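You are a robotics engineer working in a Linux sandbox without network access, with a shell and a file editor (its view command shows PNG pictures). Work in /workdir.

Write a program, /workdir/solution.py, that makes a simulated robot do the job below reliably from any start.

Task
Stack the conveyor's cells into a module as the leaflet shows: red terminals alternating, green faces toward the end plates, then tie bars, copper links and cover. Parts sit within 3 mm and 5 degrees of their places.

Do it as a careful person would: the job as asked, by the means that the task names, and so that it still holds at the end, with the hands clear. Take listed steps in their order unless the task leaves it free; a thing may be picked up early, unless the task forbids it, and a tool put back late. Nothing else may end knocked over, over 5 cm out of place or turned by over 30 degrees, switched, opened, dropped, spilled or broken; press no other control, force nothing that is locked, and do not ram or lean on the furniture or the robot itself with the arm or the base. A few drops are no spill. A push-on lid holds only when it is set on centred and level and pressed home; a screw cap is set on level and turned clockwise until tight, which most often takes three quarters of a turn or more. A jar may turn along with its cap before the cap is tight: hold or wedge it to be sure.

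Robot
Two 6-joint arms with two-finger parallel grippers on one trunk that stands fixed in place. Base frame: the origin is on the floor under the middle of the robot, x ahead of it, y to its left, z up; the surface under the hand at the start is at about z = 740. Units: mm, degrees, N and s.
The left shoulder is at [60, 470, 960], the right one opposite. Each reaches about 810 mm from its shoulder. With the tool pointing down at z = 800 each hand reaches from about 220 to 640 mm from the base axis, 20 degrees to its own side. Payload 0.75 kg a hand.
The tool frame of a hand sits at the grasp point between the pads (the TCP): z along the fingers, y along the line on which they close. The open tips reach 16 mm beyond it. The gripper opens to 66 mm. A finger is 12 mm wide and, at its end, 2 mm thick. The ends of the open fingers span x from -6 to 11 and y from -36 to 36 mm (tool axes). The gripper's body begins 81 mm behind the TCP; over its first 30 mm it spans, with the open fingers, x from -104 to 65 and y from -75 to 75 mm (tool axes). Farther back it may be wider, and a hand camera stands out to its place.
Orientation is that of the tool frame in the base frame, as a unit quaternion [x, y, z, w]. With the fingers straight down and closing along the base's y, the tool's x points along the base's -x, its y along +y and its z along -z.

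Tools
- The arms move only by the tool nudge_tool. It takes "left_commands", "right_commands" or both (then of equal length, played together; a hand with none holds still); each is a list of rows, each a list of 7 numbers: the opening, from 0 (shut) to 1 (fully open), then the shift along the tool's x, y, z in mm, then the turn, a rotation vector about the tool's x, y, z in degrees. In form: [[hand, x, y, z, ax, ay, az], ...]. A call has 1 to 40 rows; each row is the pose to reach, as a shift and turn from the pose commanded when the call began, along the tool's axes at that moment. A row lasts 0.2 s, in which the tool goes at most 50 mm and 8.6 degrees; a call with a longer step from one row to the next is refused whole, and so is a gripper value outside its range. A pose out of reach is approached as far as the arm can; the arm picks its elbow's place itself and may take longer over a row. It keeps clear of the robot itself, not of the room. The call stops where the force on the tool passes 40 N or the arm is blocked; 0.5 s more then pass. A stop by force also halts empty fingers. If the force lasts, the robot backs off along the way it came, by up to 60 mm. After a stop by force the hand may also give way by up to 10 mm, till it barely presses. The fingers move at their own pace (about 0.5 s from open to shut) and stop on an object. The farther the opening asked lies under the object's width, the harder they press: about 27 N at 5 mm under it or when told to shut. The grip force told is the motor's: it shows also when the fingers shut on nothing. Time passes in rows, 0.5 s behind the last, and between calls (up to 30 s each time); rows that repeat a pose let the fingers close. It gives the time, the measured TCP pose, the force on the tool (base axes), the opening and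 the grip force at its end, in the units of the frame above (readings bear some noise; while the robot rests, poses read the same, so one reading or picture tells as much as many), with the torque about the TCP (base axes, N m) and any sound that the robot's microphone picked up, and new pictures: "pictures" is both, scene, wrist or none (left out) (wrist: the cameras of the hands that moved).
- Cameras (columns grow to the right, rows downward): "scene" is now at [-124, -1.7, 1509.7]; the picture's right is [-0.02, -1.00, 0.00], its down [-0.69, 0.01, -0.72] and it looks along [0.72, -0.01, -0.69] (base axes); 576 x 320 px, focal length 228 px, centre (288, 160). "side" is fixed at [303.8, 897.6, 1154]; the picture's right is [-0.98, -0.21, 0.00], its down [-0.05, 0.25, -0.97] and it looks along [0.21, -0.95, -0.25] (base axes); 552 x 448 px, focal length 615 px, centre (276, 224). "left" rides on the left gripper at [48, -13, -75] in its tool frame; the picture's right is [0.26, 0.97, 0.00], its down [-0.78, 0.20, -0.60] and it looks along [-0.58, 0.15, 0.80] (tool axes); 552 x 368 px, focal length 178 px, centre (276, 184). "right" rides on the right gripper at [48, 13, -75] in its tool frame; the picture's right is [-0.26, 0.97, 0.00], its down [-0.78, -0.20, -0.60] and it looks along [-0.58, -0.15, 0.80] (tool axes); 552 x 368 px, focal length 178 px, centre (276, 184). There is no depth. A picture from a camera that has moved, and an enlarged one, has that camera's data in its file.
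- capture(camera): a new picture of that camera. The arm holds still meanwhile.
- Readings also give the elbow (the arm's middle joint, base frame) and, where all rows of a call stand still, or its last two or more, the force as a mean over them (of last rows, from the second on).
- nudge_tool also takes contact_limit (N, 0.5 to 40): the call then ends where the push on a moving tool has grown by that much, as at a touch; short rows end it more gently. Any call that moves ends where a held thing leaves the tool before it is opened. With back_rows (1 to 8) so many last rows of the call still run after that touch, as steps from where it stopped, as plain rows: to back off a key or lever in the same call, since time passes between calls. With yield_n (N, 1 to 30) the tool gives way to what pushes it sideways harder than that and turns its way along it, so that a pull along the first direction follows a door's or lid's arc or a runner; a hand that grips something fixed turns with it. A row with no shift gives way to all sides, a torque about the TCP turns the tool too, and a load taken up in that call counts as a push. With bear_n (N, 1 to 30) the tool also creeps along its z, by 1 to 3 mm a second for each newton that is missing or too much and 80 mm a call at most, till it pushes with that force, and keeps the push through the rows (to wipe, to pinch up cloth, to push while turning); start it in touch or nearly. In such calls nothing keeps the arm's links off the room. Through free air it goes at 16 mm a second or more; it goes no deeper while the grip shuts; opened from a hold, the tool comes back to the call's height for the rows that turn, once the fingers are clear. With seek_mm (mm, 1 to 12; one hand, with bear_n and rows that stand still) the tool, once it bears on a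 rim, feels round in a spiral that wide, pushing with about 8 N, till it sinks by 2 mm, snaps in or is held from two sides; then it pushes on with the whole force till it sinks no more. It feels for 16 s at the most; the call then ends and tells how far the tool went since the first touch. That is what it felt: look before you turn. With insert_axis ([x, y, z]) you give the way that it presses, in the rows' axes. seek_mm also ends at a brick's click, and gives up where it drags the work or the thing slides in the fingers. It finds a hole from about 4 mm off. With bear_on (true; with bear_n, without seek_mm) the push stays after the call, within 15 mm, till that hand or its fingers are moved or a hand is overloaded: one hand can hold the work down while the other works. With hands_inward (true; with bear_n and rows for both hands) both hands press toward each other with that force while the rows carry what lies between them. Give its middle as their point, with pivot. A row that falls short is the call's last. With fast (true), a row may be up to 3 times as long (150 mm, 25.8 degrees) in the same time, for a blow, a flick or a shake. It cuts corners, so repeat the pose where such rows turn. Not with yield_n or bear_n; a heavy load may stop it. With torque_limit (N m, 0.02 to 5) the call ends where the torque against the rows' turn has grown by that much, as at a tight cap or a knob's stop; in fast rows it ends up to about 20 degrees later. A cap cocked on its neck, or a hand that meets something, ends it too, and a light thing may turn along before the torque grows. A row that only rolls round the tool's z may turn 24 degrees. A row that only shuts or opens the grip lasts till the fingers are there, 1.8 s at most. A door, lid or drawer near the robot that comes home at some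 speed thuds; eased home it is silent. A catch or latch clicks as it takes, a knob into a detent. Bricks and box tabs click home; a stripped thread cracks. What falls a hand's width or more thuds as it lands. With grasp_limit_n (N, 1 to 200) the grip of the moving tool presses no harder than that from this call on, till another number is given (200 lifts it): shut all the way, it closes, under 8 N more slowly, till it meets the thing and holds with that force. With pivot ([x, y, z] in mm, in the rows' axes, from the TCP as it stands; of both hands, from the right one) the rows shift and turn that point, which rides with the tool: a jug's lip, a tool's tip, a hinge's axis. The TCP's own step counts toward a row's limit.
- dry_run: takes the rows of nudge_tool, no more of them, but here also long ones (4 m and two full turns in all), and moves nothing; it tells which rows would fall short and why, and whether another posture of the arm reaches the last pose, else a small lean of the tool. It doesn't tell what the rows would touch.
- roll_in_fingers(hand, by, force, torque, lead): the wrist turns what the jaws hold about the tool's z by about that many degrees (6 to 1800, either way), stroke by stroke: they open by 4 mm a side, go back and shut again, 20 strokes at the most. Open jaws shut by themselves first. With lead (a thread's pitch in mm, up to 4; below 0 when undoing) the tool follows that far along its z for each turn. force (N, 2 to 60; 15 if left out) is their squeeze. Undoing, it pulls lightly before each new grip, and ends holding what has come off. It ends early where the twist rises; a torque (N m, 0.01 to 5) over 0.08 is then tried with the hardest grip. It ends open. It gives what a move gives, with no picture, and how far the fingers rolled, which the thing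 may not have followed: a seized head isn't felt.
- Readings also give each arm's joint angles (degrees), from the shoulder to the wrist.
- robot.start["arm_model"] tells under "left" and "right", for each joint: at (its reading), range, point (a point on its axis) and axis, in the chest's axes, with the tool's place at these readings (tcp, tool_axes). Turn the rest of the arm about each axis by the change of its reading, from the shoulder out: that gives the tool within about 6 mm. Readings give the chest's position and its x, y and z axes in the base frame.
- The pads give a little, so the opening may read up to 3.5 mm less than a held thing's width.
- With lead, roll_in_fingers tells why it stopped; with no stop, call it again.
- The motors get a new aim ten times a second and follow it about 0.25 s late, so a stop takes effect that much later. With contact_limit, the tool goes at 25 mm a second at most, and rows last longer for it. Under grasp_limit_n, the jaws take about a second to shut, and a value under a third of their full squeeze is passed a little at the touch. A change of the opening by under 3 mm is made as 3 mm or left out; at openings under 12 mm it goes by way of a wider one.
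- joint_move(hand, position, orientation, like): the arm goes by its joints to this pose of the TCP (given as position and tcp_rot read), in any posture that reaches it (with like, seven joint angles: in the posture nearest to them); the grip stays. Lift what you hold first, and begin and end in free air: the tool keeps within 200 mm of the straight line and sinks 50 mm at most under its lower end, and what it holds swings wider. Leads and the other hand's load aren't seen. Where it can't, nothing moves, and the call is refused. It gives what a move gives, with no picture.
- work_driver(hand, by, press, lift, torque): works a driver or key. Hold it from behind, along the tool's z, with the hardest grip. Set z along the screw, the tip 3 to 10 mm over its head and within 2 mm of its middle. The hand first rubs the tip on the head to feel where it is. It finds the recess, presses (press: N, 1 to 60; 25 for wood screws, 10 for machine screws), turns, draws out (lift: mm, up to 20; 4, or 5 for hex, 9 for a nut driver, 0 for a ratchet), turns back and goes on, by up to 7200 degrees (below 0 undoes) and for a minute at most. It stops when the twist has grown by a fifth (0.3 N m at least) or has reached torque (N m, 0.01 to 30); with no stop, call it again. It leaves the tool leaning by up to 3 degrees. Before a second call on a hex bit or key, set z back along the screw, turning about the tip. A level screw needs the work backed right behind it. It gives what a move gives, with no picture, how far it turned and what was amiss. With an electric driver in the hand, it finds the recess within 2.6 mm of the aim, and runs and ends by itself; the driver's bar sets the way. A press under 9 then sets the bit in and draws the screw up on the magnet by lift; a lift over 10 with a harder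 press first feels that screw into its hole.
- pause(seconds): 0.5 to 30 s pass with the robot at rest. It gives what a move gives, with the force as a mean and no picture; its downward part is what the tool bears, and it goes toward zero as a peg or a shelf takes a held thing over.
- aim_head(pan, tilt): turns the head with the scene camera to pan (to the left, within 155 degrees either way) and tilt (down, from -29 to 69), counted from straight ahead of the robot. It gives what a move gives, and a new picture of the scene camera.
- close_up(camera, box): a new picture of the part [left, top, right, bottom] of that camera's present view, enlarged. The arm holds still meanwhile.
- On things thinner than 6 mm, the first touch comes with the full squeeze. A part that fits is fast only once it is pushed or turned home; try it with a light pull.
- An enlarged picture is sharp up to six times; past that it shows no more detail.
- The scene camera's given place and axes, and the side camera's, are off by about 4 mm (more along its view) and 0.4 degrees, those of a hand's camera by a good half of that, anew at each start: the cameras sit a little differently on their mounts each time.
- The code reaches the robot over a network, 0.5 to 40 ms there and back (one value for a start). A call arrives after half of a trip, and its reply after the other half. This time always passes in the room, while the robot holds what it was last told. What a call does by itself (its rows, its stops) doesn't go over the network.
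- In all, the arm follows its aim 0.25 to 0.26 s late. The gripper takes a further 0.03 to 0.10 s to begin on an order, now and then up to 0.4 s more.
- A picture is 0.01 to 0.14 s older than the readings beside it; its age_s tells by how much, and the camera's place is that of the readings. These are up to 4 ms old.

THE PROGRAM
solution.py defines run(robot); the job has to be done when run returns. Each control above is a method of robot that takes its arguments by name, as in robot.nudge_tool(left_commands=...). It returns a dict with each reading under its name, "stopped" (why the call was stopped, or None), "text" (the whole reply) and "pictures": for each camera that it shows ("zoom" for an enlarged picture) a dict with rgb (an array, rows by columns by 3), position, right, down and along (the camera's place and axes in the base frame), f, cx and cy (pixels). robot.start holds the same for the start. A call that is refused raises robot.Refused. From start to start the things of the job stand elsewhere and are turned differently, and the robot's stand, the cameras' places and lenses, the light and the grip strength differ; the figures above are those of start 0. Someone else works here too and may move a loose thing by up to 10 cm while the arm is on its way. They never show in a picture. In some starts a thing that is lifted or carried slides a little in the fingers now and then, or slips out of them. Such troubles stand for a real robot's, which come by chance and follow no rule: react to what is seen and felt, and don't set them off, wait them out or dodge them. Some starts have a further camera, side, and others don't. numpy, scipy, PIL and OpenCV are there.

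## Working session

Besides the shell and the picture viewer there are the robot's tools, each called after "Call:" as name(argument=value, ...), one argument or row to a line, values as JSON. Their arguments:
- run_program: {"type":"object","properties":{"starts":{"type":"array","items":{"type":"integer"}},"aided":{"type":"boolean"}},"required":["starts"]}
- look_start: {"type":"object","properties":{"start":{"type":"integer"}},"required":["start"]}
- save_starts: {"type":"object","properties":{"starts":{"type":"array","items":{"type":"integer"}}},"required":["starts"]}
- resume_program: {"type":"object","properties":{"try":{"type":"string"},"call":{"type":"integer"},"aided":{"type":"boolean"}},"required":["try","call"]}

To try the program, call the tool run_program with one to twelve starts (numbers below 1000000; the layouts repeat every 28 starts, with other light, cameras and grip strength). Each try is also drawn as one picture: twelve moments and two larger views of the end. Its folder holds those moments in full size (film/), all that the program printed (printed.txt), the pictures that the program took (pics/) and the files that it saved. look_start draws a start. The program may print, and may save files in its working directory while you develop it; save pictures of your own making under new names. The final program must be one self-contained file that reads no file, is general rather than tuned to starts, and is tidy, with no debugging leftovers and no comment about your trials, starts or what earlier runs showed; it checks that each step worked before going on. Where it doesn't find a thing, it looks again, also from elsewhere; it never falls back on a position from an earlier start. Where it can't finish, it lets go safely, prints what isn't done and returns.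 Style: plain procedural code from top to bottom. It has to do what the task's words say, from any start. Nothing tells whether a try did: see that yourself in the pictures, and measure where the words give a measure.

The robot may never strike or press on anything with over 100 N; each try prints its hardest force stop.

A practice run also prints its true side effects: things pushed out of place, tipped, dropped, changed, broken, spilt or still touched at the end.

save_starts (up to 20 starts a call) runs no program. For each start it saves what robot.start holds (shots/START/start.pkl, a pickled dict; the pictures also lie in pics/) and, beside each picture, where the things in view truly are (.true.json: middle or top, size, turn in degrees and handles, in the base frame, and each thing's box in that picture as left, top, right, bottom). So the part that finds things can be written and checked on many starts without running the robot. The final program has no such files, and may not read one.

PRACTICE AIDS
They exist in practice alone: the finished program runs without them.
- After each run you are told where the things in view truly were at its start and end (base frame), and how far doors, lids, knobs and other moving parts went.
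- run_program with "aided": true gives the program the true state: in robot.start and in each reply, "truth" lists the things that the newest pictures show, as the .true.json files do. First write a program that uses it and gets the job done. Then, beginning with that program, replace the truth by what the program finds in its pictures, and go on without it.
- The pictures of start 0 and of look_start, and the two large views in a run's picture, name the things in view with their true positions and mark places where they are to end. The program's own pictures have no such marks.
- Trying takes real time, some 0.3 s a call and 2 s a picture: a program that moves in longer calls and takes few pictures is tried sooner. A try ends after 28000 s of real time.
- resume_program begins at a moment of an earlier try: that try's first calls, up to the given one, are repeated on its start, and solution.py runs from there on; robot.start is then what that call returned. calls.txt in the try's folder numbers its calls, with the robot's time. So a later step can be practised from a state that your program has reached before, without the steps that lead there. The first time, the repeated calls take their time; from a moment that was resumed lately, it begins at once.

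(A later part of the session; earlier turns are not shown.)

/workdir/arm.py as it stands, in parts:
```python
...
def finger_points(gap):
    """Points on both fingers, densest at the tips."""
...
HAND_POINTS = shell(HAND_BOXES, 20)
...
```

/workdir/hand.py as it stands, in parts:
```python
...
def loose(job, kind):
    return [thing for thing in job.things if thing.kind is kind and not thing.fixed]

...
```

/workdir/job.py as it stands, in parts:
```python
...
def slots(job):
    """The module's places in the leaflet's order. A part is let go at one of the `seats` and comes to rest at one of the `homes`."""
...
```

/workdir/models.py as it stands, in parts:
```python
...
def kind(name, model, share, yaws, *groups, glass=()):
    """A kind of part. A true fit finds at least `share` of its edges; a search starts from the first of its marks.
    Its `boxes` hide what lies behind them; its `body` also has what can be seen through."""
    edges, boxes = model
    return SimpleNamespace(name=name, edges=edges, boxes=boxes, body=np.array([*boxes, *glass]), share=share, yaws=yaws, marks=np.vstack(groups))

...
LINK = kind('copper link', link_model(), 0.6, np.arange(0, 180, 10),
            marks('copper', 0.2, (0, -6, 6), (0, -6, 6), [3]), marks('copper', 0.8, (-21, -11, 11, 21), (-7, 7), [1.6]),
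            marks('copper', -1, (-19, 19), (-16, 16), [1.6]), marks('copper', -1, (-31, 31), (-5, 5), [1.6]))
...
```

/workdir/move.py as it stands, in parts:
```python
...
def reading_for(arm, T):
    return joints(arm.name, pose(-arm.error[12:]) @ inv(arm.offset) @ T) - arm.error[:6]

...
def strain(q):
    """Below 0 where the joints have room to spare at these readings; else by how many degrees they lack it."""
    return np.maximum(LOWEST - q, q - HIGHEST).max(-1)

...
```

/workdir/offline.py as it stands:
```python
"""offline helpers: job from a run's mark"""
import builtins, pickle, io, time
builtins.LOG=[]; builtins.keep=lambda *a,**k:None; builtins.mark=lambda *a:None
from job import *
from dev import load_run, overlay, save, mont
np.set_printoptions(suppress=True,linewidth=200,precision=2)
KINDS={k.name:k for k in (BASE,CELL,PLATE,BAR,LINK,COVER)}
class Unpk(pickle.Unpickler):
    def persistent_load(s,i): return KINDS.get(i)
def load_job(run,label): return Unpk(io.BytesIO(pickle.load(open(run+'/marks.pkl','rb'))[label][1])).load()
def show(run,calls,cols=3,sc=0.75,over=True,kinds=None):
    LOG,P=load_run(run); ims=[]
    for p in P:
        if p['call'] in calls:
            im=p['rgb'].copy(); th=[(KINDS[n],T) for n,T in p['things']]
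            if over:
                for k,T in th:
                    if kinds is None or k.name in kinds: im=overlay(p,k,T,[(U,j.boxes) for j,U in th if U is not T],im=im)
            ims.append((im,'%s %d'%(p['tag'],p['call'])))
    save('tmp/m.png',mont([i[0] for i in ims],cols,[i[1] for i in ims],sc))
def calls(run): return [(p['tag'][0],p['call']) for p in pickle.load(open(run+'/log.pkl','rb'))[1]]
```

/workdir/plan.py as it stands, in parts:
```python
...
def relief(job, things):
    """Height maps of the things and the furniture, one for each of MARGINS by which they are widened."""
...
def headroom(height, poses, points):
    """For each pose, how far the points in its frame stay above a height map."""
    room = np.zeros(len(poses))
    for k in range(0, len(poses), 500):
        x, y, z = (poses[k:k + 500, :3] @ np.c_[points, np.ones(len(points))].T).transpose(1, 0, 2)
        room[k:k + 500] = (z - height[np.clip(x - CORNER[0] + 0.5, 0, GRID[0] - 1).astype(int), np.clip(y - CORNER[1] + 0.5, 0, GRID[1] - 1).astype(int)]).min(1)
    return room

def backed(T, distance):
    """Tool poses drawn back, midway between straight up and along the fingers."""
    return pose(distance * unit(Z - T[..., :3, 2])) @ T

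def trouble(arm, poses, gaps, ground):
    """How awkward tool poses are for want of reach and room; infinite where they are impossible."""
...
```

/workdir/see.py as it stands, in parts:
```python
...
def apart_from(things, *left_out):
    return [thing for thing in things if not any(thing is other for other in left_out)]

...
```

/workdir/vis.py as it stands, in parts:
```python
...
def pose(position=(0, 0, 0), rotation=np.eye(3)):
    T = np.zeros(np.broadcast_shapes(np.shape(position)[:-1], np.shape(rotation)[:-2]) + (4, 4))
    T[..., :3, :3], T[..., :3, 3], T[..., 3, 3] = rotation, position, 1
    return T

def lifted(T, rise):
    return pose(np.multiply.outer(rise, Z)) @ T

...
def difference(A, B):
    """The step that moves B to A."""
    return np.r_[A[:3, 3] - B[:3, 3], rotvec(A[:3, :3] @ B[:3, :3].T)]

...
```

View /workdir/runs/029_start13/film.png

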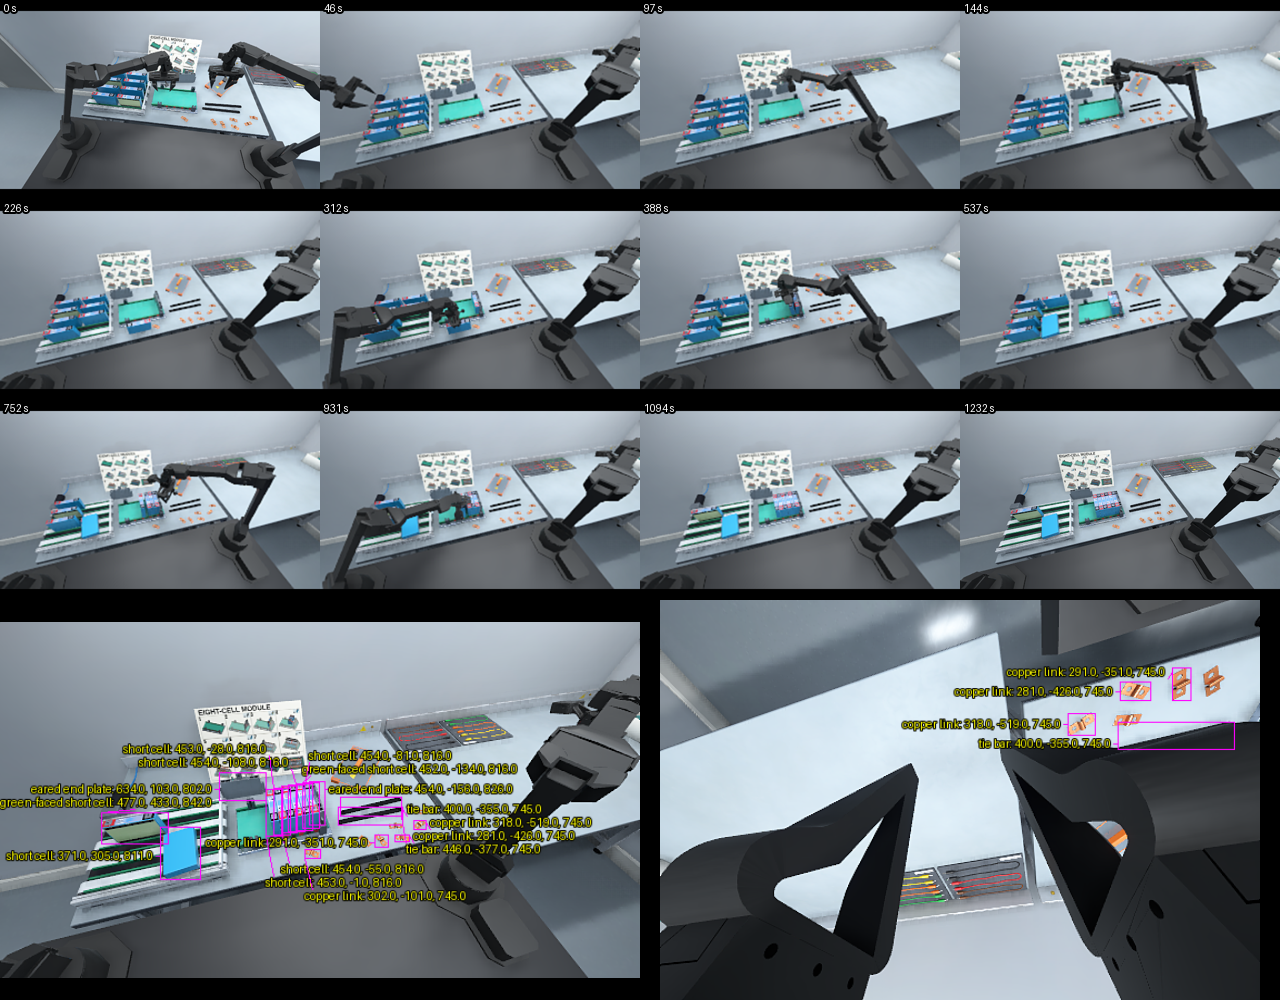

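```bash
cd /workdir && sed -n '/^== s3/,/^== s5/p' runs/029_start13/out.txt | cut -c1-200 | head -90
```

```text
== s3 call 222 t 413 wall 655 cpu 42 {'joint_move': 9, 'aim_head': 3, 'close_up': 57, 'nudge_tool': 525}
PLAN l c8 L30 q24>57Ht11/42 cell [473.95 270.08 790.  ]
  travel right 70.0 [[47.0, 36.0, 99.0], [47.0, 36.0, 99.0], [-12.0, 99.0, 91.0], [-12.0, 99.0, 91.0]] 
  travel left 26.0 [[-10.0, 97.0, 94.0], [-10.0, 97.0, 94.0], [19.0, 94.0, 66.0], [19.0, 94.0, 66.0]] 
  sight 0.9 [ 0.61  0.33 -0.76  0.24  0.16 -0.11]
  hunt 0 [ 0.29 -0.68  1.38 -0.19 -0.34 -0.16]
  hunt 1 [-0.01  0.21 -0.48 -1.47  0.43 -0.04]
  gap 26.4 30.6 [-0.78  0.02  0.41 -0.4   1.46 -0.19]
  held 0.89 [ 0.54 -0.01  0.14 -0.13  0.06 -0.06] [0.51 0.21 0.12 0.18 0.32 0.06] 0 26.4
  travel left 31.0 [[22.0, 95.0, 62.0], [15.0, 83.0, 78.0], [46.0, 33.0, 75.0], [52.0, 46.0, 62.0]] 
   >> 231 nudge_tool stopped in row 18 (left hand): the held thing left the tool; the commanded pose is now the measured one
STOP [ 385.7   249.25 1021.67] [ 27.73  24.78  66.64  12.94 114.18  29.77] 0.0
carry: the part has slipped out of the fingers
FAILED
LOST cell [381.83 253.3  927.99]
  travel left 205.0 [[20.0, 52.0, 121.0], [20.0, 52.0, 121.0], [-10.0, 97.0, 94.0], [-10.0, 97.0, 94.0]] 
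  travel left 56.0 [[-11.0, 98.0, 94.0], [-11.0, 98.0, 94.0], [-12.0, 122.0, 72.0], [-12.0, 122.0, 72.0]] 
  travel left 60.0 [[-13.0, 122.0, 72.0], [-13.0, 122.0, 72.0], [15.0, 89.0, 78.0], [15.0, 89.0, 78.0]] 
  travel left 58.0 [[15.0, 88.0, 79.0], [15.0, 88.0, 79.0], [42.0, 44.0, 96.0], [42.0, 44.0, 96.0]] 
  travel left 55.0 [[42.0, 44.0, 96.0], [42.0, 44.0, 96.0], [43.0, 43.0, 97.0], [43.0, 43.0, 97.0]] 
  travel left 53.0 [[43.0, 41.0, 97.0], [43.0, 41.0, 97.0], [-10.0, 97.0, 94.0], [-10.0, 97.0, 94.0]] 
  travel right 130.0 [[-12.0, 90.0, 99.0], [-12.0, 90.0, 99.0], [9.0, 96.0, 73.0], [9.0, 96.0, 73.0]] 
  travel right 70.0 [[9.0, 96.0, 73.0], [9.0, 96.0, 73.0], [45.0, 39.0, 95.0], [45.0, 39.0, 95.0]] 
  travel right 113.0 [[44.0, 39.0, 95.0], [44.0, 39.0, 95.0], [-16.0, 126.0, 69.0], [-16.0, 126.0, 69.0]] 
  travel right 167.0 [[-17.0, 125.0, 69.0], [-17.0, 125.0, 69.0], [44.0, 40.0, 94.0], [44.0, 40.0, 94.0]] 
  travel right 165.0 [[45.0, 39.0, 95.0], [45.0, 39.0, 95.0], [-12.0, 99.0, 91.0], [-12.0, 99.0, 91.0]] 
  travel left 93.0 [[-10.0, 98.0, 94.0], [-10.0, 98.0, 94.0], [-2.0, 112.0, 78.0], [-2.0, 112.0, 78.0]] 
  travel left 117.0 [[-2.0, 112.0, 78.0], [-2.0, 112.0, 78.0], [20.0, 81.0, 81.0], [20.0, 81.0, 81.0]] 
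  travel left 62.0 [[21.0, 81.0, 82.0], [21.0, 81.0, 82.0], [44.0, 40.0, 95.0], [44.0, 40.0, 95.0]] 
  travel left 58.0 [[44.0, 42.0, 95.0], [44.0, 42.0, 95.0], [44.0, 40.0, 95.0], [44.0, 40.0, 95.0]] 
  travel left 88.0 [[45.0, 40.0, 96.0], [45.0, 40.0, 96.0], [-10.0, 97.0, 94.0], [-10.0, 97.0, 94.0]] 
  travel right 214.0 [[-12.0, 99.0, 91.0], [-12.0, 99.0, 91.0], [18.0, 84.0, 78.0], [18.0, 84.0, 78.0]] 
  travel right 200.0 [[18.0, 83.0, 78.0], [18.0, 83.0, 78.0], [44.0, 39.0, 92.0], [44.0, 39.0, 92.0]] 
  travel right 202.0 [[44.0, 38.0, 93.0], [44.0, 38.0, 93.0], [-4.0, 112.0, 76.0], [-4.0, 112.0, 76.0]] 
  travel right 220.0 [[-4.0, 113.0, 75.0], [-4.0, 113.0, 75.0], [44.0, 39.0, 93.0], [44.0, 39.0, 93.0]] 
view_from: the viewpoint is out of reach
view_from: the viewpoint is out of reach
  travel right 215.0 [[45.0, 39.0, 93.0], [45.0, 39.0, 93.0], [-12.0, 99.0, 91.0], [-12.0, 99.0, 91.0]] 
  travel left 111.0 [[-10.0, 97.0, 94.0], [-10.0, 97.0, 94.0], [-29.0, 135.0, 41.0], [-29.0, 135.0, 41.0]] 
  travel left 104.0 [[-29.0, 135.0, 41.0], [-29.0, 135.0, 41.0], [-11.0, 120.0, 38.0], [-11.0, 120.0, 38.0]] 
view_from: the viewpoint is out of reach
  travel left 104.0 [[-11.0, 120.0, 38.0], [-11.0, 120.0, 38.0], [-10.0, 97.0, 94.0], [-10.0, 97.0, 94.0]] 
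  travel right 242.0 [[-12.0, 99.0, 91.0], [-12.0, 99.0, 91.0], [-15.0, 124.0, 35.0], [-15.0, 124.0, 35.0]] 
view_from: the viewpoint is out of reach
  travel right 241.0 [[-16.0, 125.0, 35.0], [-16.0, 125.0, 35.0], [-32.0, 137.0, 39.0], [-32.0, 137.0, 39.0]] 
  travel right 243.0 [[-33.0, 137.0, 39.0], [-33.0, 137.0, 39.0], [-12.0, 99.0, 91.0], [-12.0, 99.0, 91.0]] 
  travel left 122.0 [[-9.0, 97.0, 94.0], [-9.0, 97.0, 94.0], [-21.0, 131.0, 84.0], [-21.0, 131.0, 84.0]] 
view_from: the viewpoint is out of reach
  travel left 113.0 [[-22.0, 131.0, 83.0], [-22.0, 131.0, 83.0], [38.0, 51.0, 82.0], [38.0, 51.0, 82.0]] 
  travel left 106.0 [[39.0, 52.0, 82.0], [39.0, 52.0, 82.0], [44.0, 41.0, 86.0], [44.0, 41.0, 86.0]] 
view_from: the viewpoint is out of reach
  travel left 115.0 [[44.0, 40.0, 87.0], [44.0, 40.0, 87.0], [-10.0, 97.0, 94.0], [-10.0, 97.0, 94.0]] 
  travel right 92.0 [[-11.0, 99.0, 91.0], [-11.0, 99.0, 91.0], [46.0, 39.0, 83.0], [46.0, 39.0, 83.0]] 
  travel right 102.0 [[46.0, 39.0, 83.0], [46.0, 39.0, 83.0], [-19.0, 131.0, 80.0], [-19.0, 131.0, 80.0]] 
  travel right 94.0 [[-19.0, 131.0, 79.0], [-19.0, 131.0, 79.0], [31.0, 66.0, 73.0], [31.0, 66.0, 73.0]] 
PLAN l c10 L30 q36H>57Ht11/42 cell [546.29 271.21 790.  ]
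  travel right 150.0 [[32.0, 66.0, 73.0], [32.0, 66.0, 73.0], [-12.0, 99.0, 91.0], [-12.0, 99.0, 91.0]] 
  travel left 25.0 [[-10.0, 98.0, 94.0], [-10.0, 98.0, 94.0], [32.0, 72.0, 74.0], [32.0, 72.0, 74.0]] 
  sight 0.9 [ 0.14 -0.41 -0.85  0.21  0.28 -0.14]
  hunt 2 [-0.27 -0.48  2.39 -0.05  0.14 -0.15]
  hunt 1 [-1.11  0.31 -0.27 -0.81  0.62 -0.36]
  gap 26.4 30.9 [-0.34  0.1   0.42 -0.44  0.84  0.17]
  held 0.84 [ 0.41 -0.23  0.51 -0.16  0.1   0.31] [0.52 0.22 0.12 0.19 0.32 0.07] 1 26.4
  travel left 42.0 [[36.0, 70.0, 73.0], [36.0, 49.0, 93.0], [47.0, 32.0, 76.0], [51.0, 46.0, 61.0]] 
  module 0.85 [-1.95 -0.65 -1.26  0.06  0.35 -0.22] [0.22 0.33 0.32 0.12 0.15 0.1 ]
  held 0.85 [ 0.15 -0.36  0.48 -0.14  0.03  0.36] [0.19 0.51 0.14 0.32 0.17 0.08] 0 26.4
  hunt 8 [ 0.23 -1.78 -0.58 -0.28 -0.64  0.01]
  module 0.85 [ 0.18 -0.82 -0.23 -0.05  0.05 -0.1 ] [0.23 0.38 0.36 0.14 0.14 0.11]
  held 0.83 [ 0.15 -0.3   0.52 -0.14  0.05  0.31] [0.19 0.51 0.14 0.32 0.16 0.08] 0 26.4
  hunt 4 [ 0.01 -0.91 -0.34 -0.18 -0.55  0.26]
  before [ 0.3   4.36  2.41  0.03  0.46 -0.26] [  58.69   55.67   40.6   -21.3    62.91 -118.34]
  sink 9.5 8.1
  entered [-0.83  6.12 -5.82  0.53  0.66 -0.38] -4.976400070479212
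  hunt 5 [-0.13 -0.49  1.    0.11 -0.7   0.11]
  sink 3.5 -0.3
  module 0.84 [-0.39 -0.28  0.07  0.09  0.08  0.19] [0.22 0.36 0.34 0.13 0.13 0.11]
  held 0.83 [ 0.32 -0.11  0.76 -0.06  0.21  0.02] [0.19 0.5  0.14 0.32 0.17 0.08] 0 26.4
  down [ 0.63 -0.14  1.22 -0.28  0.44 -0.18]
  base 0.87 [ 0.2   1.32  0.32  0.12 -0.14  0.01] [0.2  0.27 0.48 0.1  0.15 0.05]
  RESULT cell 0.88 [ 0.33 -0.22 -0.32]
    other cell 0.86 [ 0.31  0.31 -0.33]
    other cell 0.9 [-1.12  0.31 -0.18]
    other end plate 0.9 [ 0.32  0.87 -0.07]
== s4 call 342 t 687 wall 1014 cpu 63 {'joint_move': 10, 'aim_head': 3, 'close_up': 92, 'nudge_tool': 826}
PLAN l c5 L23 q2>52Ht11/49 cell [330.07 435.08 790.  ]
  travel left 32.0 [[47.0, 34.0, 74.0], [47.0, 34.0, 74.0], [-3.0, 122.0, 74.0], [-3.0, 122.0, 74.0]] 
  sight 0.84 [-1.08  0.21 -0.    0.12  0.02  0.16]
  hunt 0 [ 0.83  0.23  1.43  0.03 -0.   -0.05]
  hunt 1 [-0.65  0.31 -0.09  0.13  0.03  0.19]
  gap 26.4 31.2 [ 0.2  -0.55  0.3   0.1   0.13 -0.17]
```

```bash
cd /workdir && grep -l "left the tool" runs/*/out.txt; for f in runs/02[3-9]_*/out.txt; do echo "$f plans $(grep -c '^PLAN' $f) slips $(grep -c 'left the tool' $f) force $(grep '^  gap' $f | head -3 | awk '{printf "%s/%s ", $2, $3}') lost $(grep -c 'no longer there' $f)"; done | grep -v "plans 0"; grep -B3 -A3 "left the tool" runs/024_start4/out.txt runs/027_*/out.txt | cut -c1-220
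```

```text
runs/018_start0/out.txt
runs/019_start3/out.txt
runs/023_start4/out.txt
runs/024_start0/out.txt
runs/024_start4/out.txt
runs/026_start15/out.txt
runs/026_start8/out.txt
runs/027_start12/out.txt
runs/029_start13/out.txt
runs/023_start0/out.txt plans 10 slips 0 force 21.7/27.1 7.7/26.5 21.7/27.5  lost 0
runs/023_start3/out.txt plans 7 slips 0 force 7.7/32.4 21.8/33.2 26.2/32.9  lost 0
runs/023_start4/out.txt plans 14 slips 1 force 21.8/33.4 7.7/33.5 26.4/33.4  lost 0
runs/023_start5/out.txt plans 8 slips 0 force 21.7/32.7 7.7/32.6 19.0/33.0  lost 0
runs/024_start0/out.txt plans 36 slips 2 force 21.7/26.6 7.7/26.6 21.7/26.7  lost 0
runs/024_start3/out.txt plans 29 slips 0 force 7.7/33.2 21.8/33.0 26.2/33.6  lost 0
runs/024_start4/out.txt plans 9 slips 1 force 21.8/32.8 7.7/33.1 26.2/33.2  lost 0
runs/024_start5/out.txt plans 43 slips 0 force 21.7/33.1 7.7/33.0 18.8/33.4  lost 0
runs/026_start15/out.txt plans 6 slips 1 force 7.6/25.4 7.6/25.0 7.6/24.8  lost 0
runs/026_start6/out.txt plans 9 slips 0 force 22.6/33.1 7.7/33.3 7.7/32.9  lost 0
runs/026_start8/out.txt plans 8 slips 1 force 21.8/27.0 7.6/27.1 7.6/27.5  lost 1
runs/026_start9/out.txt plans 9 slips 0 force 21.8/28.3 7.7/28.0 7.7/28.2  lost 0
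runs/027_start11/out.txt plans 33 slips 0 force 7.8/33.0 22.4/32.3 18.7/33.1  lost 12
runs/027_start12/out.txt plans 17 slips 2 force 21.8/32.7 7.7/32.8 26.2/32.8  lost 0
runs/027_start4/out.txt plans 19 slips 0 force 21.8/33.1 7.7/32.7 26.4/33.6  lost 4
runs/027_start5/out.txt plans 33 slips 0 force 21.7/33.2 7.7/32.6 18.9/33.3  lost 13
runs/029_start11/out.txt plans 22 slips 0 force 7.8/33.0 21.8/32.9 26.2/32.7  lost 0
runs/029_start13/out.txt plans 13 slips 2 force 21.6/31.1 7.6/31.4 26.4/31.2  lost 0
runs/029_start4/out.txt plans 11 slips 0 force 21.8/33.2 7.7/32.8 26.2/33.0  lost 0
runs/029_start5/out.txt plans 31 slips 0 force 21.7/32.9 7.7/32.7 7.7/32.9  lost 1
runs/024_start4/out.txt-  gap 26.4 33.1 [-0.02  0.73  0.7  -0.35  0.67  0.04]
runs/024_start4/out.txt-  held 0.84 [ 0.63  0.99 -0.21 -0.86  0.18 -0.17] [1.29 0.32 0.21 0.21 0.8  0.07] 1 26.4
runs/024_start4/out.txt-  travel left 26.0 [[17.0, 99.0, 69.0], [11.0, 87.0, 85.0], [45.0, 33.0, 93.0], [49.0, 48.0, 76.0]]
runs/024_start4/out.txt:   >> 145 nudge_tool stopped in row 40 (left hand): the held thing left the tool; the commanded pose is now the measured one
runs/024_start4/out.txt-STOP [424.92  12.11 873.28] [ 50.78  48.87  49.18   2.13  75.5  141.17] 0.0
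runs/024_start4/out.txt-FAILED
runs/024_start4/out.txt-  travel left 41.0 [[49.0, 49.0, 76.0], [49.0, 45.0, 80.0], [50.0, 42.0, 82.0], [51.0, 45.0, 78.0]]
--
runs/027_start12/out.txt-  gap 27.0 33.1 [ 0.02  0.4  -0.02 -0.59  0.84  0.15]
runs/027_start12/out.txt-  held 0.91 [-0.42  0.27  1.78 -0.21  0.24  0.13] [0.55 0.21 0.13 0.18 0.34 0.09] 5 26.4
runs/027_start12/out.txt-  travel left 33.0 [[46.0, 55.0, 68.0], [46.0, 32.0, 86.0], [46.0, 32.0, 122.0], [51.0, 45.0, 109.0]] 
runs/027_start12/out.txt:   >> 343 nudge_tool stopped in row 37 (left hand): the held thing left the tool; the commanded pose is now the measured one
runs/027_start12/out.txt-STOP [459.09 175.3  911.07] [ 45.45  51.08  44.07 -23.72 109.29 -45.97] 0.0
runs/027_start12/out.txt-carry: the part has slipped out of the fingers
runs/027_start12/out.txt-FAILED
--
runs/027_start12/out.txt-  hunt 0 [ 0.57 -0.35  1.56 -0.19 -0.3   0.02]
runs/027_start12/out.txt-  hunt 1 [-0.13 -1.04 -0.84 -0.27 -0.05  0.18]
runs/027_start12/out.txt-  gap 26.2 33.2 [ 0.76  0.37  1.15  0.07  0.27 -0.17]
runs/027_start12/out.txt:   >> 357 nudge_tool stopped in row 7 (left hand): the held thing left the tool; the commanded pose is now the measured one
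runs/027_start12/out.txt-STOP [458.65 180.83 914.76] [ 33.05  25.9   81.62   8.49  67.02 122.78] 0.0
runs/027_start12/out.txt-carry: the part has slipped out of the fingers
runs/027_start12/out.txt-FAILED
```

```bash
cd /workdir && sed -n '/^== s8/,/LOST/p' runs/029_start4/out.txt | cut -c1-200 | head -60; echo; sed -n '/^== s11/,$p' runs/029_start11/out.txt | cut -c1-200 | head -120
```

```text
== s8 call 337 t 594 wall 940 cpu 52 {'joint_move': 9, 'aim_head': 3, 'close_up': 79, 'nudge_tool': 780}
PLAN l c4 L8 q19>48Ht11/55 cell [481.17 431.12 790.  ]
  travel left 27.0 [[35.0, 56.0, 74.0], [35.0, 56.0, 74.0], [15.0, 96.0, 69.0], [15.0, 96.0, 69.0]] 
  sight 0.83 [-0.09 -0.48 -0.51  0.03  0.05  0.43]
  hunt 0 [ 0.2  -0.44 -0.31  0.02 -0.21  0.29]
  hunt 1 [-0.43 -0.49 -0.62  0.18 -0.38  0.13]
  gap 26.4 33.4 [ 0.42  0.64  0.78  0.39 -0.18 -0.08]
  held 0.79 [-0.79 -0.25 -0.28 -0.02 -0.29 -0.07] [0.47 0.39 0.2  0.27 0.3  0.1 ] 1 26.4
  travel left 23.0 [[17.0, 97.0, 65.0], [13.0, 91.0, 75.0], [42.0, 44.0, 92.0], [44.0, 57.0, 78.0]] 
  module 0.86 [-3.25 -0.63 -2.71  0.02  0.11 -0.04] [0.32 0.2  0.14 0.08 0.14 0.1 ]
  held 0.86 [-5.94 -0.4  -1.38  0.09 -3.97 -0.39] [0.31 0.46 0.19 0.29 0.21 0.06] 64 26.4
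  hunt 8 [ 0.69  0.17 -2.61 -1.43  0.21 -0.07]
  module 0.83 [ 0.44  0.2  -0.36  0.24 -0.26  0.06] [0.3  0.21 0.13 0.08 0.13 0.1 ]
  held 0.88 [-23.2   -0.83  -9.9    0.53 -17.9   -0.07] [0.28 1.27 0.31 0.78 0.25 0.26] 1166 26.4
carry: as the cell lies in the fingers, its seat is out of reach
FAILED
  travel left -inf None None
set_down: there is no free way for the hand
LOST cell [482.6   54.98 789.6 ]

== s11 call 616 t 1126 wall 1662 cpu 69 {'joint_move': 10, 'aim_head': 2, 'close_up': 121, 'nudge_tool': 1445}
PLAN r c4 L8 q27>30 tie bar [ 406.32 -627.74  740.  ]
  travel right 43.0 [[37.0, 48.0, 101.0], [37.0, 48.0, 101.0], [20.0, 115.0, 45.0], [20.0, 115.0, 45.0]] 
  sight 0.94 [ 0.07  0.23 -0.05 -0.02  0.   -0.08]
  hunt 0 [-0.53 -1.36  1.33 -0.11  0.07 -0.13]
  hunt 1 [ 0.06 -0.68 -0.86 -0.28  0.4   0.  ]
  gap 15.0 32.8 [-0.64  0.09  0.91 -0.24 -0.02 -0.04]
  held 0.93 [-0.43  0.21 -0.09  0.04  0.6   0.14] [0.56 1.84 2.37 1.1  0.3  0.25] 0 15.0
  travel right 46.0 [[23.0, 115.0, 41.0], [6.0, 104.0, 70.0], [26.0, 73.0, 87.0], [28.0, 79.0, 79.0]] 
  module 0.78 [ 0.54  0.55 -0.44 -0.09  0.05 -0.01] [0.21 0.16 0.1  0.08 0.11 0.04]
  mate 0.12 [ 0.    0.14 -0.01 -0.09  0.03  0.06]
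  mate 0.81 [ 0.08 -0.16 -0.03  0.09  0.03  0.01]
  held 0.89 [-0.14  0.14  0.33 -0.    0.39  0.2 ] [0.49 1.85 2.42 1.16 0.3  0.25] 0 15.0
  hunt 8 [ 0.06  0.07 -0.81  0.08 -0.22  0.16]
  module 0.78 [-0.35  0.   -0.09  0.02  0.03  0.03] [0.22 0.15 0.09 0.08 0.12 0.04]
  mate 0.0 [0. 0. 0. 0. 0. 0.]
  mate 0.82 [ 0.04 -0.01  0.    0.    0.01  0.01]
  held 0.92 [-0.52  0.19  0.05  0.04  0.59  0.23] [0.5  1.85 2.4  1.16 0.3  0.25] 0 15.0
  hunt 0 [-0.14 -0.02 -0.96  0.1  -0.17  0.18]
  before [ 0.57  0.36  2.96  0.05 -0.02 -0.18] [ 38.47  29.21  79.39  -3.35  77.98 -50.56]
  sink 10.0 2.2
  entered [ 1.46  0.37  0.76  0.05 -0.01 -0.08] 0.8766242528906787
  hunt 6 [-0.58  0.01 -0.41 -0.04 -0.51  0.04]
  module 0.78 [ 0.03 -0.31  0.23 -0.14 -0.04  0.05] [0.22 0.15 0.09 0.08 0.12 0.04]
  mate 0.0 [0. 0. 0. 0. 0. 0.]
  mate 0.79 [ 0.05 -0.04 -0.    0.02  0.02  0.  ]
  held 0.92 [-0.46  0.18  0.06  0.04  0.48  0.27] [0.49 1.85 2.41 1.17 0.3  0.24] 0 15.0
  hunt 5 [-0.25  0.24 -0.81 -0.17 -0.72 -0.18]
  before [0.67 0.07 2.8  0.33 0.53 0.18] [ 38.25  29.4   79.07  -2.96  78.35 -51.38]
  sink 9.8 11.4
  entered [-0.16 -1.5  -8.57 -0.34  1.66  0.06] -7.790252581345726
  hunt 5 [ 0.1   1.12 -1.16 -0.22 -0.72  0.12]
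  sink 5.7 2.0
  module 0.77 [ 0.09  0.16  0.05  0.07  0.09 -0.05] [0.18 0.13 0.08 0.07 0.1  0.03]
  mate 0.0 [0. 0. 0. 0. 0. 0.]
  mate 0.77 [ 0.   -0.02  0.01  0.   -0.01  0.02]
  held 0.81 [-0.84  0.42 -1.09  0.05 -0.75  0.01] [0.49 1.88 2.47 1.28 0.3  0.26] 1 15.0
  down [-0.54 -0.45  4.13  0.39  0.68 -0.13]
  hunt 2 [ 0.38 -0.12  0.11  0.24 -0.2  -0.  ]
  module 0.79 [-0.15  0.19  0.09  0.05  0.01 -0.01] [0.21 0.14 0.09 0.08 0.11 0.04]
  mate 0.0 [0. 0. 0. 0. 0. 0.]
  mate 0.82 [ 0.01  0.07  0.02 -0.05 -0.02  0.  ]
  held 0.91 [-0.13  0.08  0.45 -0.    0.58  0.33] [0.5  1.86 2.4  1.16 0.3  0.25] 0 15.0
  hunt 5 [ 0.36 -0.06 -0.06  0.1  -0.11  0.18]
  module 0.78 [-0.04  0.03 -0.31 -0.    0.03  0.03] [0.22 0.15 0.09 0.08 0.12 0.04]
  mate 0.0 [0. 0. 0. 0. 0. 0.]
  mate 0.82 [ 0.01 -0.05 -0.01  0.02 -0.02  0.  ]
  held 0.92 [-0.42  0.15  0.14  0.04  0.81  0.36] [0.51 1.84 2.41 1.15 0.3  0.25] 0 15.0
  hunt 1 [ 0.16 -0.33 -0.47  0.12 -0.08 -0.05]
  before [ 0.18  0.62  2.46  0.04 -0.11  0.05] [ 38.54  29.2   79.39  -3.36  77.99 -50.82]
  sink 9.5 11.2
  entered [-0.25 -1.11 -8.67 -0.79  0.84 -0.07] -6.902195641952858
  hunt 5 [ 0.29  1.02  0.03 -0.06 -0.42  0.03]
  sink 4.5 1.8
  module 0.78 [ 0.41  0.12 -0.11  0.06 -0.11  0.06] [0.18 0.13 0.08 0.07 0.1  0.03]
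  mate 0.0 [0. 0. 0. 0. 0. 0.]
  mate 0.77 [ 0.02  0.04  0.02 -0.04 -0.01  0.01]
  held 0.8 [-0.33  0.18  0.09 -0.   -0.66  0.07] [0.5  1.86 2.47 1.3  0.3  0.27] 0 15.0
  down [-0.03 -0.39  2.62  0.24  0.44 -0.17]
  base 0.73 [-0.03 -0.75  0.1  -0.11 -0.15 -0.22] [0.2  0.16 0.11 0.09 0.1  0.03]
  RESULT tie bar 0.9 [0.39 0.57 0.01]
    other end plate 0.85 [-0.89 -0.41  0.14]
    other end plate 0.81 [-0.91 -0.63  0.4 ]
== s12 call 681 t 1223 wall 1829 cpu 76 {'joint_move': 10, 'aim_head': 2, 'close_up': 129, 'nudge_tool': 1596}
NO PLAN copper link [ 281.84 -723.3   740.  ]
build: no copper link could be put in its place
Not done, as these parts are missing: copper link, copper link, copper link, copper link, copper link, copper link, copper link, cover
  travel right 104.0 [[26.0, 66.0, 94.0], [26.0, 66.0, 94.0], [-11.0, 98.0, 95.0], [-11.0, 98.0, 95.0]] 
== end call 682 t 1244 wall 1863 cpu 91 {'joint_move': 10, 'aim_head': 2, 'close_up': 129, 'nudge_tool': 1614}
```

```bash
cd /workdir && cat > a20.py <<'E'
from offline import *
import plan as PL
job=load_job('runs/029_start11','s12')
slot=job.slots[12]; print(slot.seats[0][:3,3], [a.error.round(1) for a in job.arms])
for t in loose(job,LINK): print(t.pose[:3,3], t.moved)
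thing=loose(job,LINK)[0]
ground=relief(job,apart_from(job.things,thing)); holds=LINK.holds
arm=job.arms[1]
for seat in slot.seats:
  for h in holds:
    if not h.seats: continue
    T=(seat@h.hold)[None]; gap=h.width+LINK.ease
    q=reading_for(arm,T)[0]
    print(round(np.degrees(np.arccos(-h.hold[2,2]))), q.round(), 'strain',strain(q).round(1), strain(reading_for(arm,lifted(T,25)))[0].round(1),'hand',headroom(ground[1],T,HAND_POINTS).round(1),'fing',headroom(ground[0],T,finger_points(gap)).round(1),headroom(ground[0],backed(T,35),finger_points(gap)).round(1), trouble(arm,T,np.array([gap]),ground))
for t in job.stack: print(t.kind.name, difference(t.pose,t.home))
E
python3 a20.py
```

```text
[ 513.2  -113.86  859.3 ] [array([-0.5, -0.3,  0.2,  2.4,  1.1, -0.2, -1.8,  0.6,  3.6, -0. , -0.3,  0. , 11.7, -0.3, -0. ]), array([ 0.7,  0.2, -0.3, -2.5, -1.6,  1.6,  1.5, -0.7, -1.2, -0.2, -0. ,  0. , -2.5, -2.2, -1.4])]
[ 348.66 -560.98  740.  ] False
[ 281.84 -723.3   740.  ] True
[ 319.67 -226.66  740.  ] False
[ 276.77 -546.23  740.  ] False
[ 313.57 -471.67  740.  ] False
[ 336.17 -635.06  740.  ] False
[ 333.01 -704.14  740.  ] False
45 [ 24.  38.  79.  55.  56. -96.] strain -26.5 -28.7 hand [12.1] fing [-3.3] [30.9] [inf]
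38 [ 26.  39.  75.  44.  57. -86.] strain -26.4 -28.4 hand [25.3] fing [-2.5] [32.9] [inf]
30 [ 28.  40.  70.  33.  60. -76.] strain -25.5 -27.1 hand [38.] fing [-1.9] [34.7] [inf]
23 [ 31.  41.  64.  24.  65. -68.] strain -23.5 -25.0 hand [49.8] fing [-1.3] [35.2] [inf]
15 [ 33.  44.  57.  16.  72. -61.] strain -20.6 -20.3 hand [61.9] fing [-0.8] [33.9] [inf]
8 [ 35.  49.  48.   9.  80. -56.] strain -14.4 -10.9 hand [70.3] fing [-0.3] [34.6] [inf]
0 [ 37.  55.  37.   3.  90. -53.] strain -2.6 2.8 hand [78.7] fing [-0.] [35.] [inf]
8 [ 40.  67.  12.  -3. 107. -53.] strain 22.4 22.4 hand [57.] fing [0.4] [35.3] [inf]
15 [ 41.  68.  12.  -9. 112. -52.] strain 22.4 22.4 hand [52.8] fing [0.7] [36.9] [inf]
23 [ 43.  69.  12. -15. 116. -53.] strain 22.4 22.4 hand [52.8] fing [0.9] [36.2] [inf]
30 [ 45.  70.  12. -21. 120. -53.] strain 22.4 22.4 hand [54.9] fing [0.9] [34.7] [inf]
37 [ 46.  72.  12. -27. 124. -55.] strain 22.4 22.4 hand [50.] fing [-0.2] [32.9] [inf]
45 [ 47.  74.  12. -33. 127. -57.] strain 22.4 22.4 hand [44.3] fing [-1.4] [30.9] [inf]
45 [24. 38. 79. 55. 56. 84.] strain -26.5 -28.7 hand [-13.2] fing [-3.3] [30.9] [inf]
37 [26. 39. 75. 44. 57. 94.] strain -26.4 -28.4 hand [7.] fing [-2.5] [32.9] [inf]
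30 [ 28.  40.  70.  33.  60. 104.] strain -25.5 -27.1 hand [27.] fing [-1.9] [34.7] [inf]
23 [ 31.  41.  64.  24.  65. 112.] strain -23.5 -25.0 hand [46.4] fing [-1.3] [35.2] [inf]
15 [ 33.  44.  57.  16.  72. 119.] strain -20.6 -20.3 hand [64.9] fing [-0.8] [33.9] [inf]
8 [ 35.  49.  48.   9.  80. 124.] strain -14.4 -10.9 hand [77.9] fing [-0.3] [34.6] [inf]
0 [ 37.  55.  37.   3.  90. 127.] strain -2.6 2.8 hand [74.] fing [-0.] [35.] [inf]
8 [ 40.  67.  12.  -3. 107. 127.] strain 22.4 22.4 hand [57.] fing [0.4] [35.3] [inf]
15 [ 41.  68.  12.  -9. 112. 128.] strain 22.4 22.4 hand [52.8] fing [0.7] [36.9] [inf]
23 [ 43.  69.  12. -15. 116. 127.] strain 22.4 22.4 hand [52.8] fing [0.9] [36.2] [inf]
30 [ 45.  70.  12. -21. 120. 127.] strain 22.4 22.4 hand [54.9] fing [0.9] [34.7] [inf]
38 [ 46.  72.  12. -27. 124. 125.] strain 22.4 22.4 hand [50.] fing [-0.2] [32.9] [inf]
45 [ 47.  74.  12. -33. 127. 123.] strain 22.4 22.4 hand [54.1] fing [-1.4] [30.9] [inf]
45 [ 47.  74.  12. -33. 127. 123.] strain 22.4 22.4 hand [54.1] fing [-1.4] [30.9] [inf]
38 [ 46.  72.  12. -27. 124. 125.] strain 22.4 22.4 hand [50.] fing [-0.2] [32.9] [inf]
30 [ 45.  70.  12. -21. 120. 127.] strain 22.4 22.4 hand [54.9] fing [0.9] [34.7] [inf]
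23 [ 43.  69.  12. -15. 116. 127.] strain 22.4 22.4 hand [52.8] fing [0.9] [36.2] [inf]
15 [ 41.  68.  12.  -9. 112. 128.] strain 22.4 22.4 hand [52.8] fing [0.7] [36.9] [inf]
8 [ 40.  67.  12.  -3. 107. 127.] strain 22.4 22.4 hand [57.] fing [0.4] [35.3] [inf]
0 [ 37.  55.  37.   3.  90. 127.] strain -2.6 2.8 hand [74.] fing [-0.] [35.] [inf]
8 [ 35.  49.  48.   9.  80. 124.] strain -14.4 -10.9 hand [77.9] fing [-0.3] [34.6] [inf]
15 [ 33.  44.  57.  16.  72. 119.] strain -20.6 -20.3 hand [64.9] fing [-0.8] [33.9] [inf]
23 [ 31.  41.  64.  24.  65. 112.] strain -23.5 -25.0 hand [46.4] fing [-1.3] [35.2] [inf]
30 [ 28.  40.  70.  33.  60. 104.] strain -25.5 -27.1 hand [27.] fing [-1.9] [34.7] [inf]
37 [26. 39. 75. 44. 57. 94.] strain -26.4 -28.4 hand [7.] fing [-2.5] [32.9] [inf]
45 [24. 38. 79. 55. 56. 84.] strain -26.5 -28.7 hand [-13.2] fing [-3.3] [30.9] [inf]
45 [ 47.  74.  12. -33. 127. -57.] strain 22.4 22.4 hand [44.3] fing [-1.4] [30.9] [inf]
37 [ 46.  72.  12. -27. 124. -55.] strain 22.4 22.4 hand [50.] fing [-0.2] [32.9] [inf]
30 [ 45.  70.  12. -21. 120. -53.] strain 22.4 22.4 hand [54.9] fing [0.9] [34.7] [inf]
23 [ 43.  69.  12. -15. 116. -53.] strain 22.4 22.4 hand [52.8] fing [0.9] [36.2] [inf]
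15 [ 41.  68.  12.  -9. 112. -52.] strain 22.4 22.4 hand [52.8] fing [0.7] [36.9] [inf]
8 [ 40.  67.  12.  -3. 107. -53.] strain 22.4 22.4 hand [57.] fing [0.4] [35.3] [inf]
0 [ 37.  55.  37.   3.  90. -53.] strain -2.6 2.8 hand [78.7] fing [-0.] [35.] [inf]
8 [ 35.  49.  48.   9.  80. -56.] strain -14.4 -10.9 hand [70.3] fing [-0.3] [34.6] [inf]
15 [ 33.  44.  57.  16.  72. -61.] strain -20.6 -20.3 hand [61.9] fing [-0.8] [33.9] [inf]
23 [ 31.  41.  64.  24.  65. -68.] strain -23.5 -25.0 hand [49.8] fing [-1.3] [35.2] [inf]
30 [ 28.  40.  70.  33.  60. -76.] strain -25.5 -27.1 hand [38.] fing [-1.9] [34.7] [inf]
38 [ 26.  39.  75.  44.  57. -86.] strain -26.4 -28.4 hand [25.3] fing [-2.5] [32.9] [inf]
45 [ 24.  38.  79.  55.  56. -96.] strain -26.5 -28.7 hand [12.1] fing [-3.3] [30.9] [inf]
end plate [-0.89 -0.41 -0.    0.03  0.    0.14]
cell [-0.72  0.02  0.15  0.   -0.    0.31]
cell [ 0.13 -1.68  0.14  0.03 -0.01 -0.2 ]
cell [ 0.22 -2.48  0.19  0.03  0.   -0.31]
cell [-1.38 -2.03  0.22  0.03 -0.01 -0.44]
cell [-0.63 -0.4   0.31  0.04 -0.   -0.47]
cell [-0.36 -1.41  0.29  0.03 -0.   -0.13]
cell [-0.4  -1.47  0.15  0.02 -0.    0.21]
cell [-0.15 -1.59  0.14  0.03 -0.01  0.2 ]
end plate [-0.91 -0.63  0.04 -0.23  0.21  0.4 ]
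tie bar [ 0.27  2.15  0.01  0.    0.   -0.14]
tie bar [0.39 0.57 0.   0.   0.   0.01]
```

```bash
cd /workdir && for r in 018_start0 019_start3 023_start4 024_start0 026_start15 026_start8 027_start12; do echo "#### $r"; grep -n -E "^PLAN|left the tool|^STOP|^LOST|^FOUND" runs/$r/out.txt | grep -B1 -A3 "left the tool" | cut -c1-170; done; grep -h "held" runs/029_start{4,5,11,13}/out.txt | awk '{n=NF; if ($(n-1)>15) print}' | cut -c1-150
```

```text
#### 018_start0
54:STOP stopped in row 5 (right hand): the arm was blocked; the commanded pose is now the measured one stopped in row 5 (right hand): the arm was blocked; the commanded p
55:STOP stopped in row 5 (right hand): the held thing left the tool; the commanded pose is now the measured one stopped in row 5 (right hand): the held thing left the too
71:PLAN cell [337.99 116.66 789.14] 6.0 right 1.0 [ 461.55 -283.77  762.  ] True
73:STOP stopped in row 3 (right hand): the force on the tool passed its limit at 45 N (the readings are from after the stop); the commanded pose is now the measured one s
#### 019_start3
9:STOP [327.64  48.58 897.15] [ 62.06  45.65  50.14   4.41  74.28 151.23] 26.2
11:   >> 48 nudge_tool stopped in row 10 (right hand): the held thing left the tool; the commanded pose is now the measured one
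12:STOP [515.4  -91.28 910.84] [ 39.13  44.59  49.64   4.    73.88 135.03] 0.0
#### 023_start4
152:PLAN r c7 L15 q48H>55H cell [419.62  11.75 762.  ]
159:   >> 189 nudge_tool stopped in row 6 (right hand): the held thing left the tool; the commanded pose is now the measured one
160:STOP [425.47  12.37 881.93] [ 50.39  49.24  46.97   8.88  73.26 136.16] 0.0
161:LOST cell [425.37  14.82 788.3 ]
162:PLAN r c8 L15a5 q46H>55H cell [425.37  14.82 788.3 ]
#### 024_start0
296:PLAN l c9 L15 q1>50H(-173,95,0) cell [338.68 281.82 789.5 ]
305:   >> 350 nudge_tool stopped in row 6 (left hand): the held thing left the tool; the commanded pose is now the measured one
306:STOP [ 342.37  280.06 1013.95] [ 27.54  -8.84 110.11  11.89  71.26 112.64] 0.0
310:PLAN r c4 L8 q30>31 cell [ 292.08 -101.67  740.  ]
314:LOST cell [ 292.08 -101.67  740.  ]
--
414:PLAN r c4 L8 q31>37H cell [289.35 -91.99 740.  ]
421:   >> 485 nudge_tool stopped in row 7 (right hand): the held thing left the tool; the commanded pose is now the measured one
422:STOP [294.09 -86.17 860.35] [ 61.75  29.89  85.58  -6.81  72.79 -25.36] 0.0
425:PLAN r c4 L8 q25>46H cell [294.82 -86.61 740.  ]
453:PLAN l c9 L15 q23>50H(-173,95,0) cell [480.95 281.88 789.5 ]
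#### 026_start15
60:PLAN r c4 L8 q30>29 end plate [ 463.92 -190.32  764.  ]
66:   >> 75 nudge_tool stopped in row 7 (right hand): the held thing left the tool; the commanded pose is now the measured one
67:STOP [ 462.47 -190.8   911.35] [ 31.88  26.91  80.5    8.26  69.04 118.84] 0.0
70:LOST end plate [ 464.31 -189.12  793.85]
98:FOUND end plate [ 460.21 -191.73  764.  ] 0.53 [ -4.1   -2.61 -29.85  -0.22   0.88   0.44]
#### 026_start8
273:PLAN r c6 L8 q33>38Ht11/74 cell [307.27 -34.1  740.  ]
282:   >> 418 nudge_tool stopped in row 30 (right hand): the held thing left the tool; the commanded pose is now the measured one
283:STOP [ 461.87 -200.48  891.21] [36.69 36.43 68.79 -5.87 85.43 32.17] 0.0
286:LOST cell [ 462.22 -217.41  799.29]
288:FOUND cell [ 458.18 -207.14  764.  ] 0.83 [ -4.04  10.27 -35.29  10.33   0.78   1.68]
#### 027_start12
314:PLAN l c17 L37a5 q46H>53H(-50,473,50) cell [600.14 185.24 790.  ]
323:   >> 343 nudge_tool stopped in row 37 (left hand): the held thing left the tool; the commanded pose is now the measured one
324:STOP [459.09 175.3  911.07] [ 45.45  51.08  44.07 -23.72 109.29 -45.97] 0.0
327:LOST cell [459.96 181.61 816.81]
329:FOUND cell [457.31 179.59 790.  ] 0.67 [ -2.65  -2.02 -26.81   0.83   0.46   0.98]
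330:PLAN l c9 L8 q28>40H(-123,307,50) cell [457.31 179.59 790.  ]
336:   >> 357 nudge_tool stopped in row 7 (left hand): the held thing left the tool; the commanded pose is now the measured one
337:STOP [458.65 180.83 914.76] [ 33.05  25.9   81.62   8.49  67.02 122.78] 0.0
340:LOST cell [459.98 177.66 821.04]
342:FOUND cell [454.87 181.94 790.  ] 0.77 [ -5.11   4.28 -31.04   0.42   0.82   1.23]
  held 0.86 [-5.94 -0.4  -1.38  0.09 -3.97 -0.39] [0.31 0.46 0.19 0.29 0.21 0.06] 64 26.4
  held 0.88 [-23.2   -0.83  -9.9    0.53 -17.9   -0.07] [0.28 1.27 0.31 0.78 0.25 0.26] 1166 26.4
  held 0.91 [-13.21  -0.28   8.45   0.09  -7.7   -0.01] [0.07 0.1  0.08 0.09 0.05 0.06] 340 21.8
   >> 231 nudge_tool stopped in row 18 (left hand): the held thing left the tool; the commanded pose is now the measured one
   >> 352 nudge_tool stopped in row 24 (left hand): the held thing left the tool; the commanded pose is now the measured one
  held 0.87 [-2.9  -0.61 -1.72  0.9  -4.79 -0.67] [0.23 0.91 0.14 0.57 0.18 0.11] 125 26.4
```

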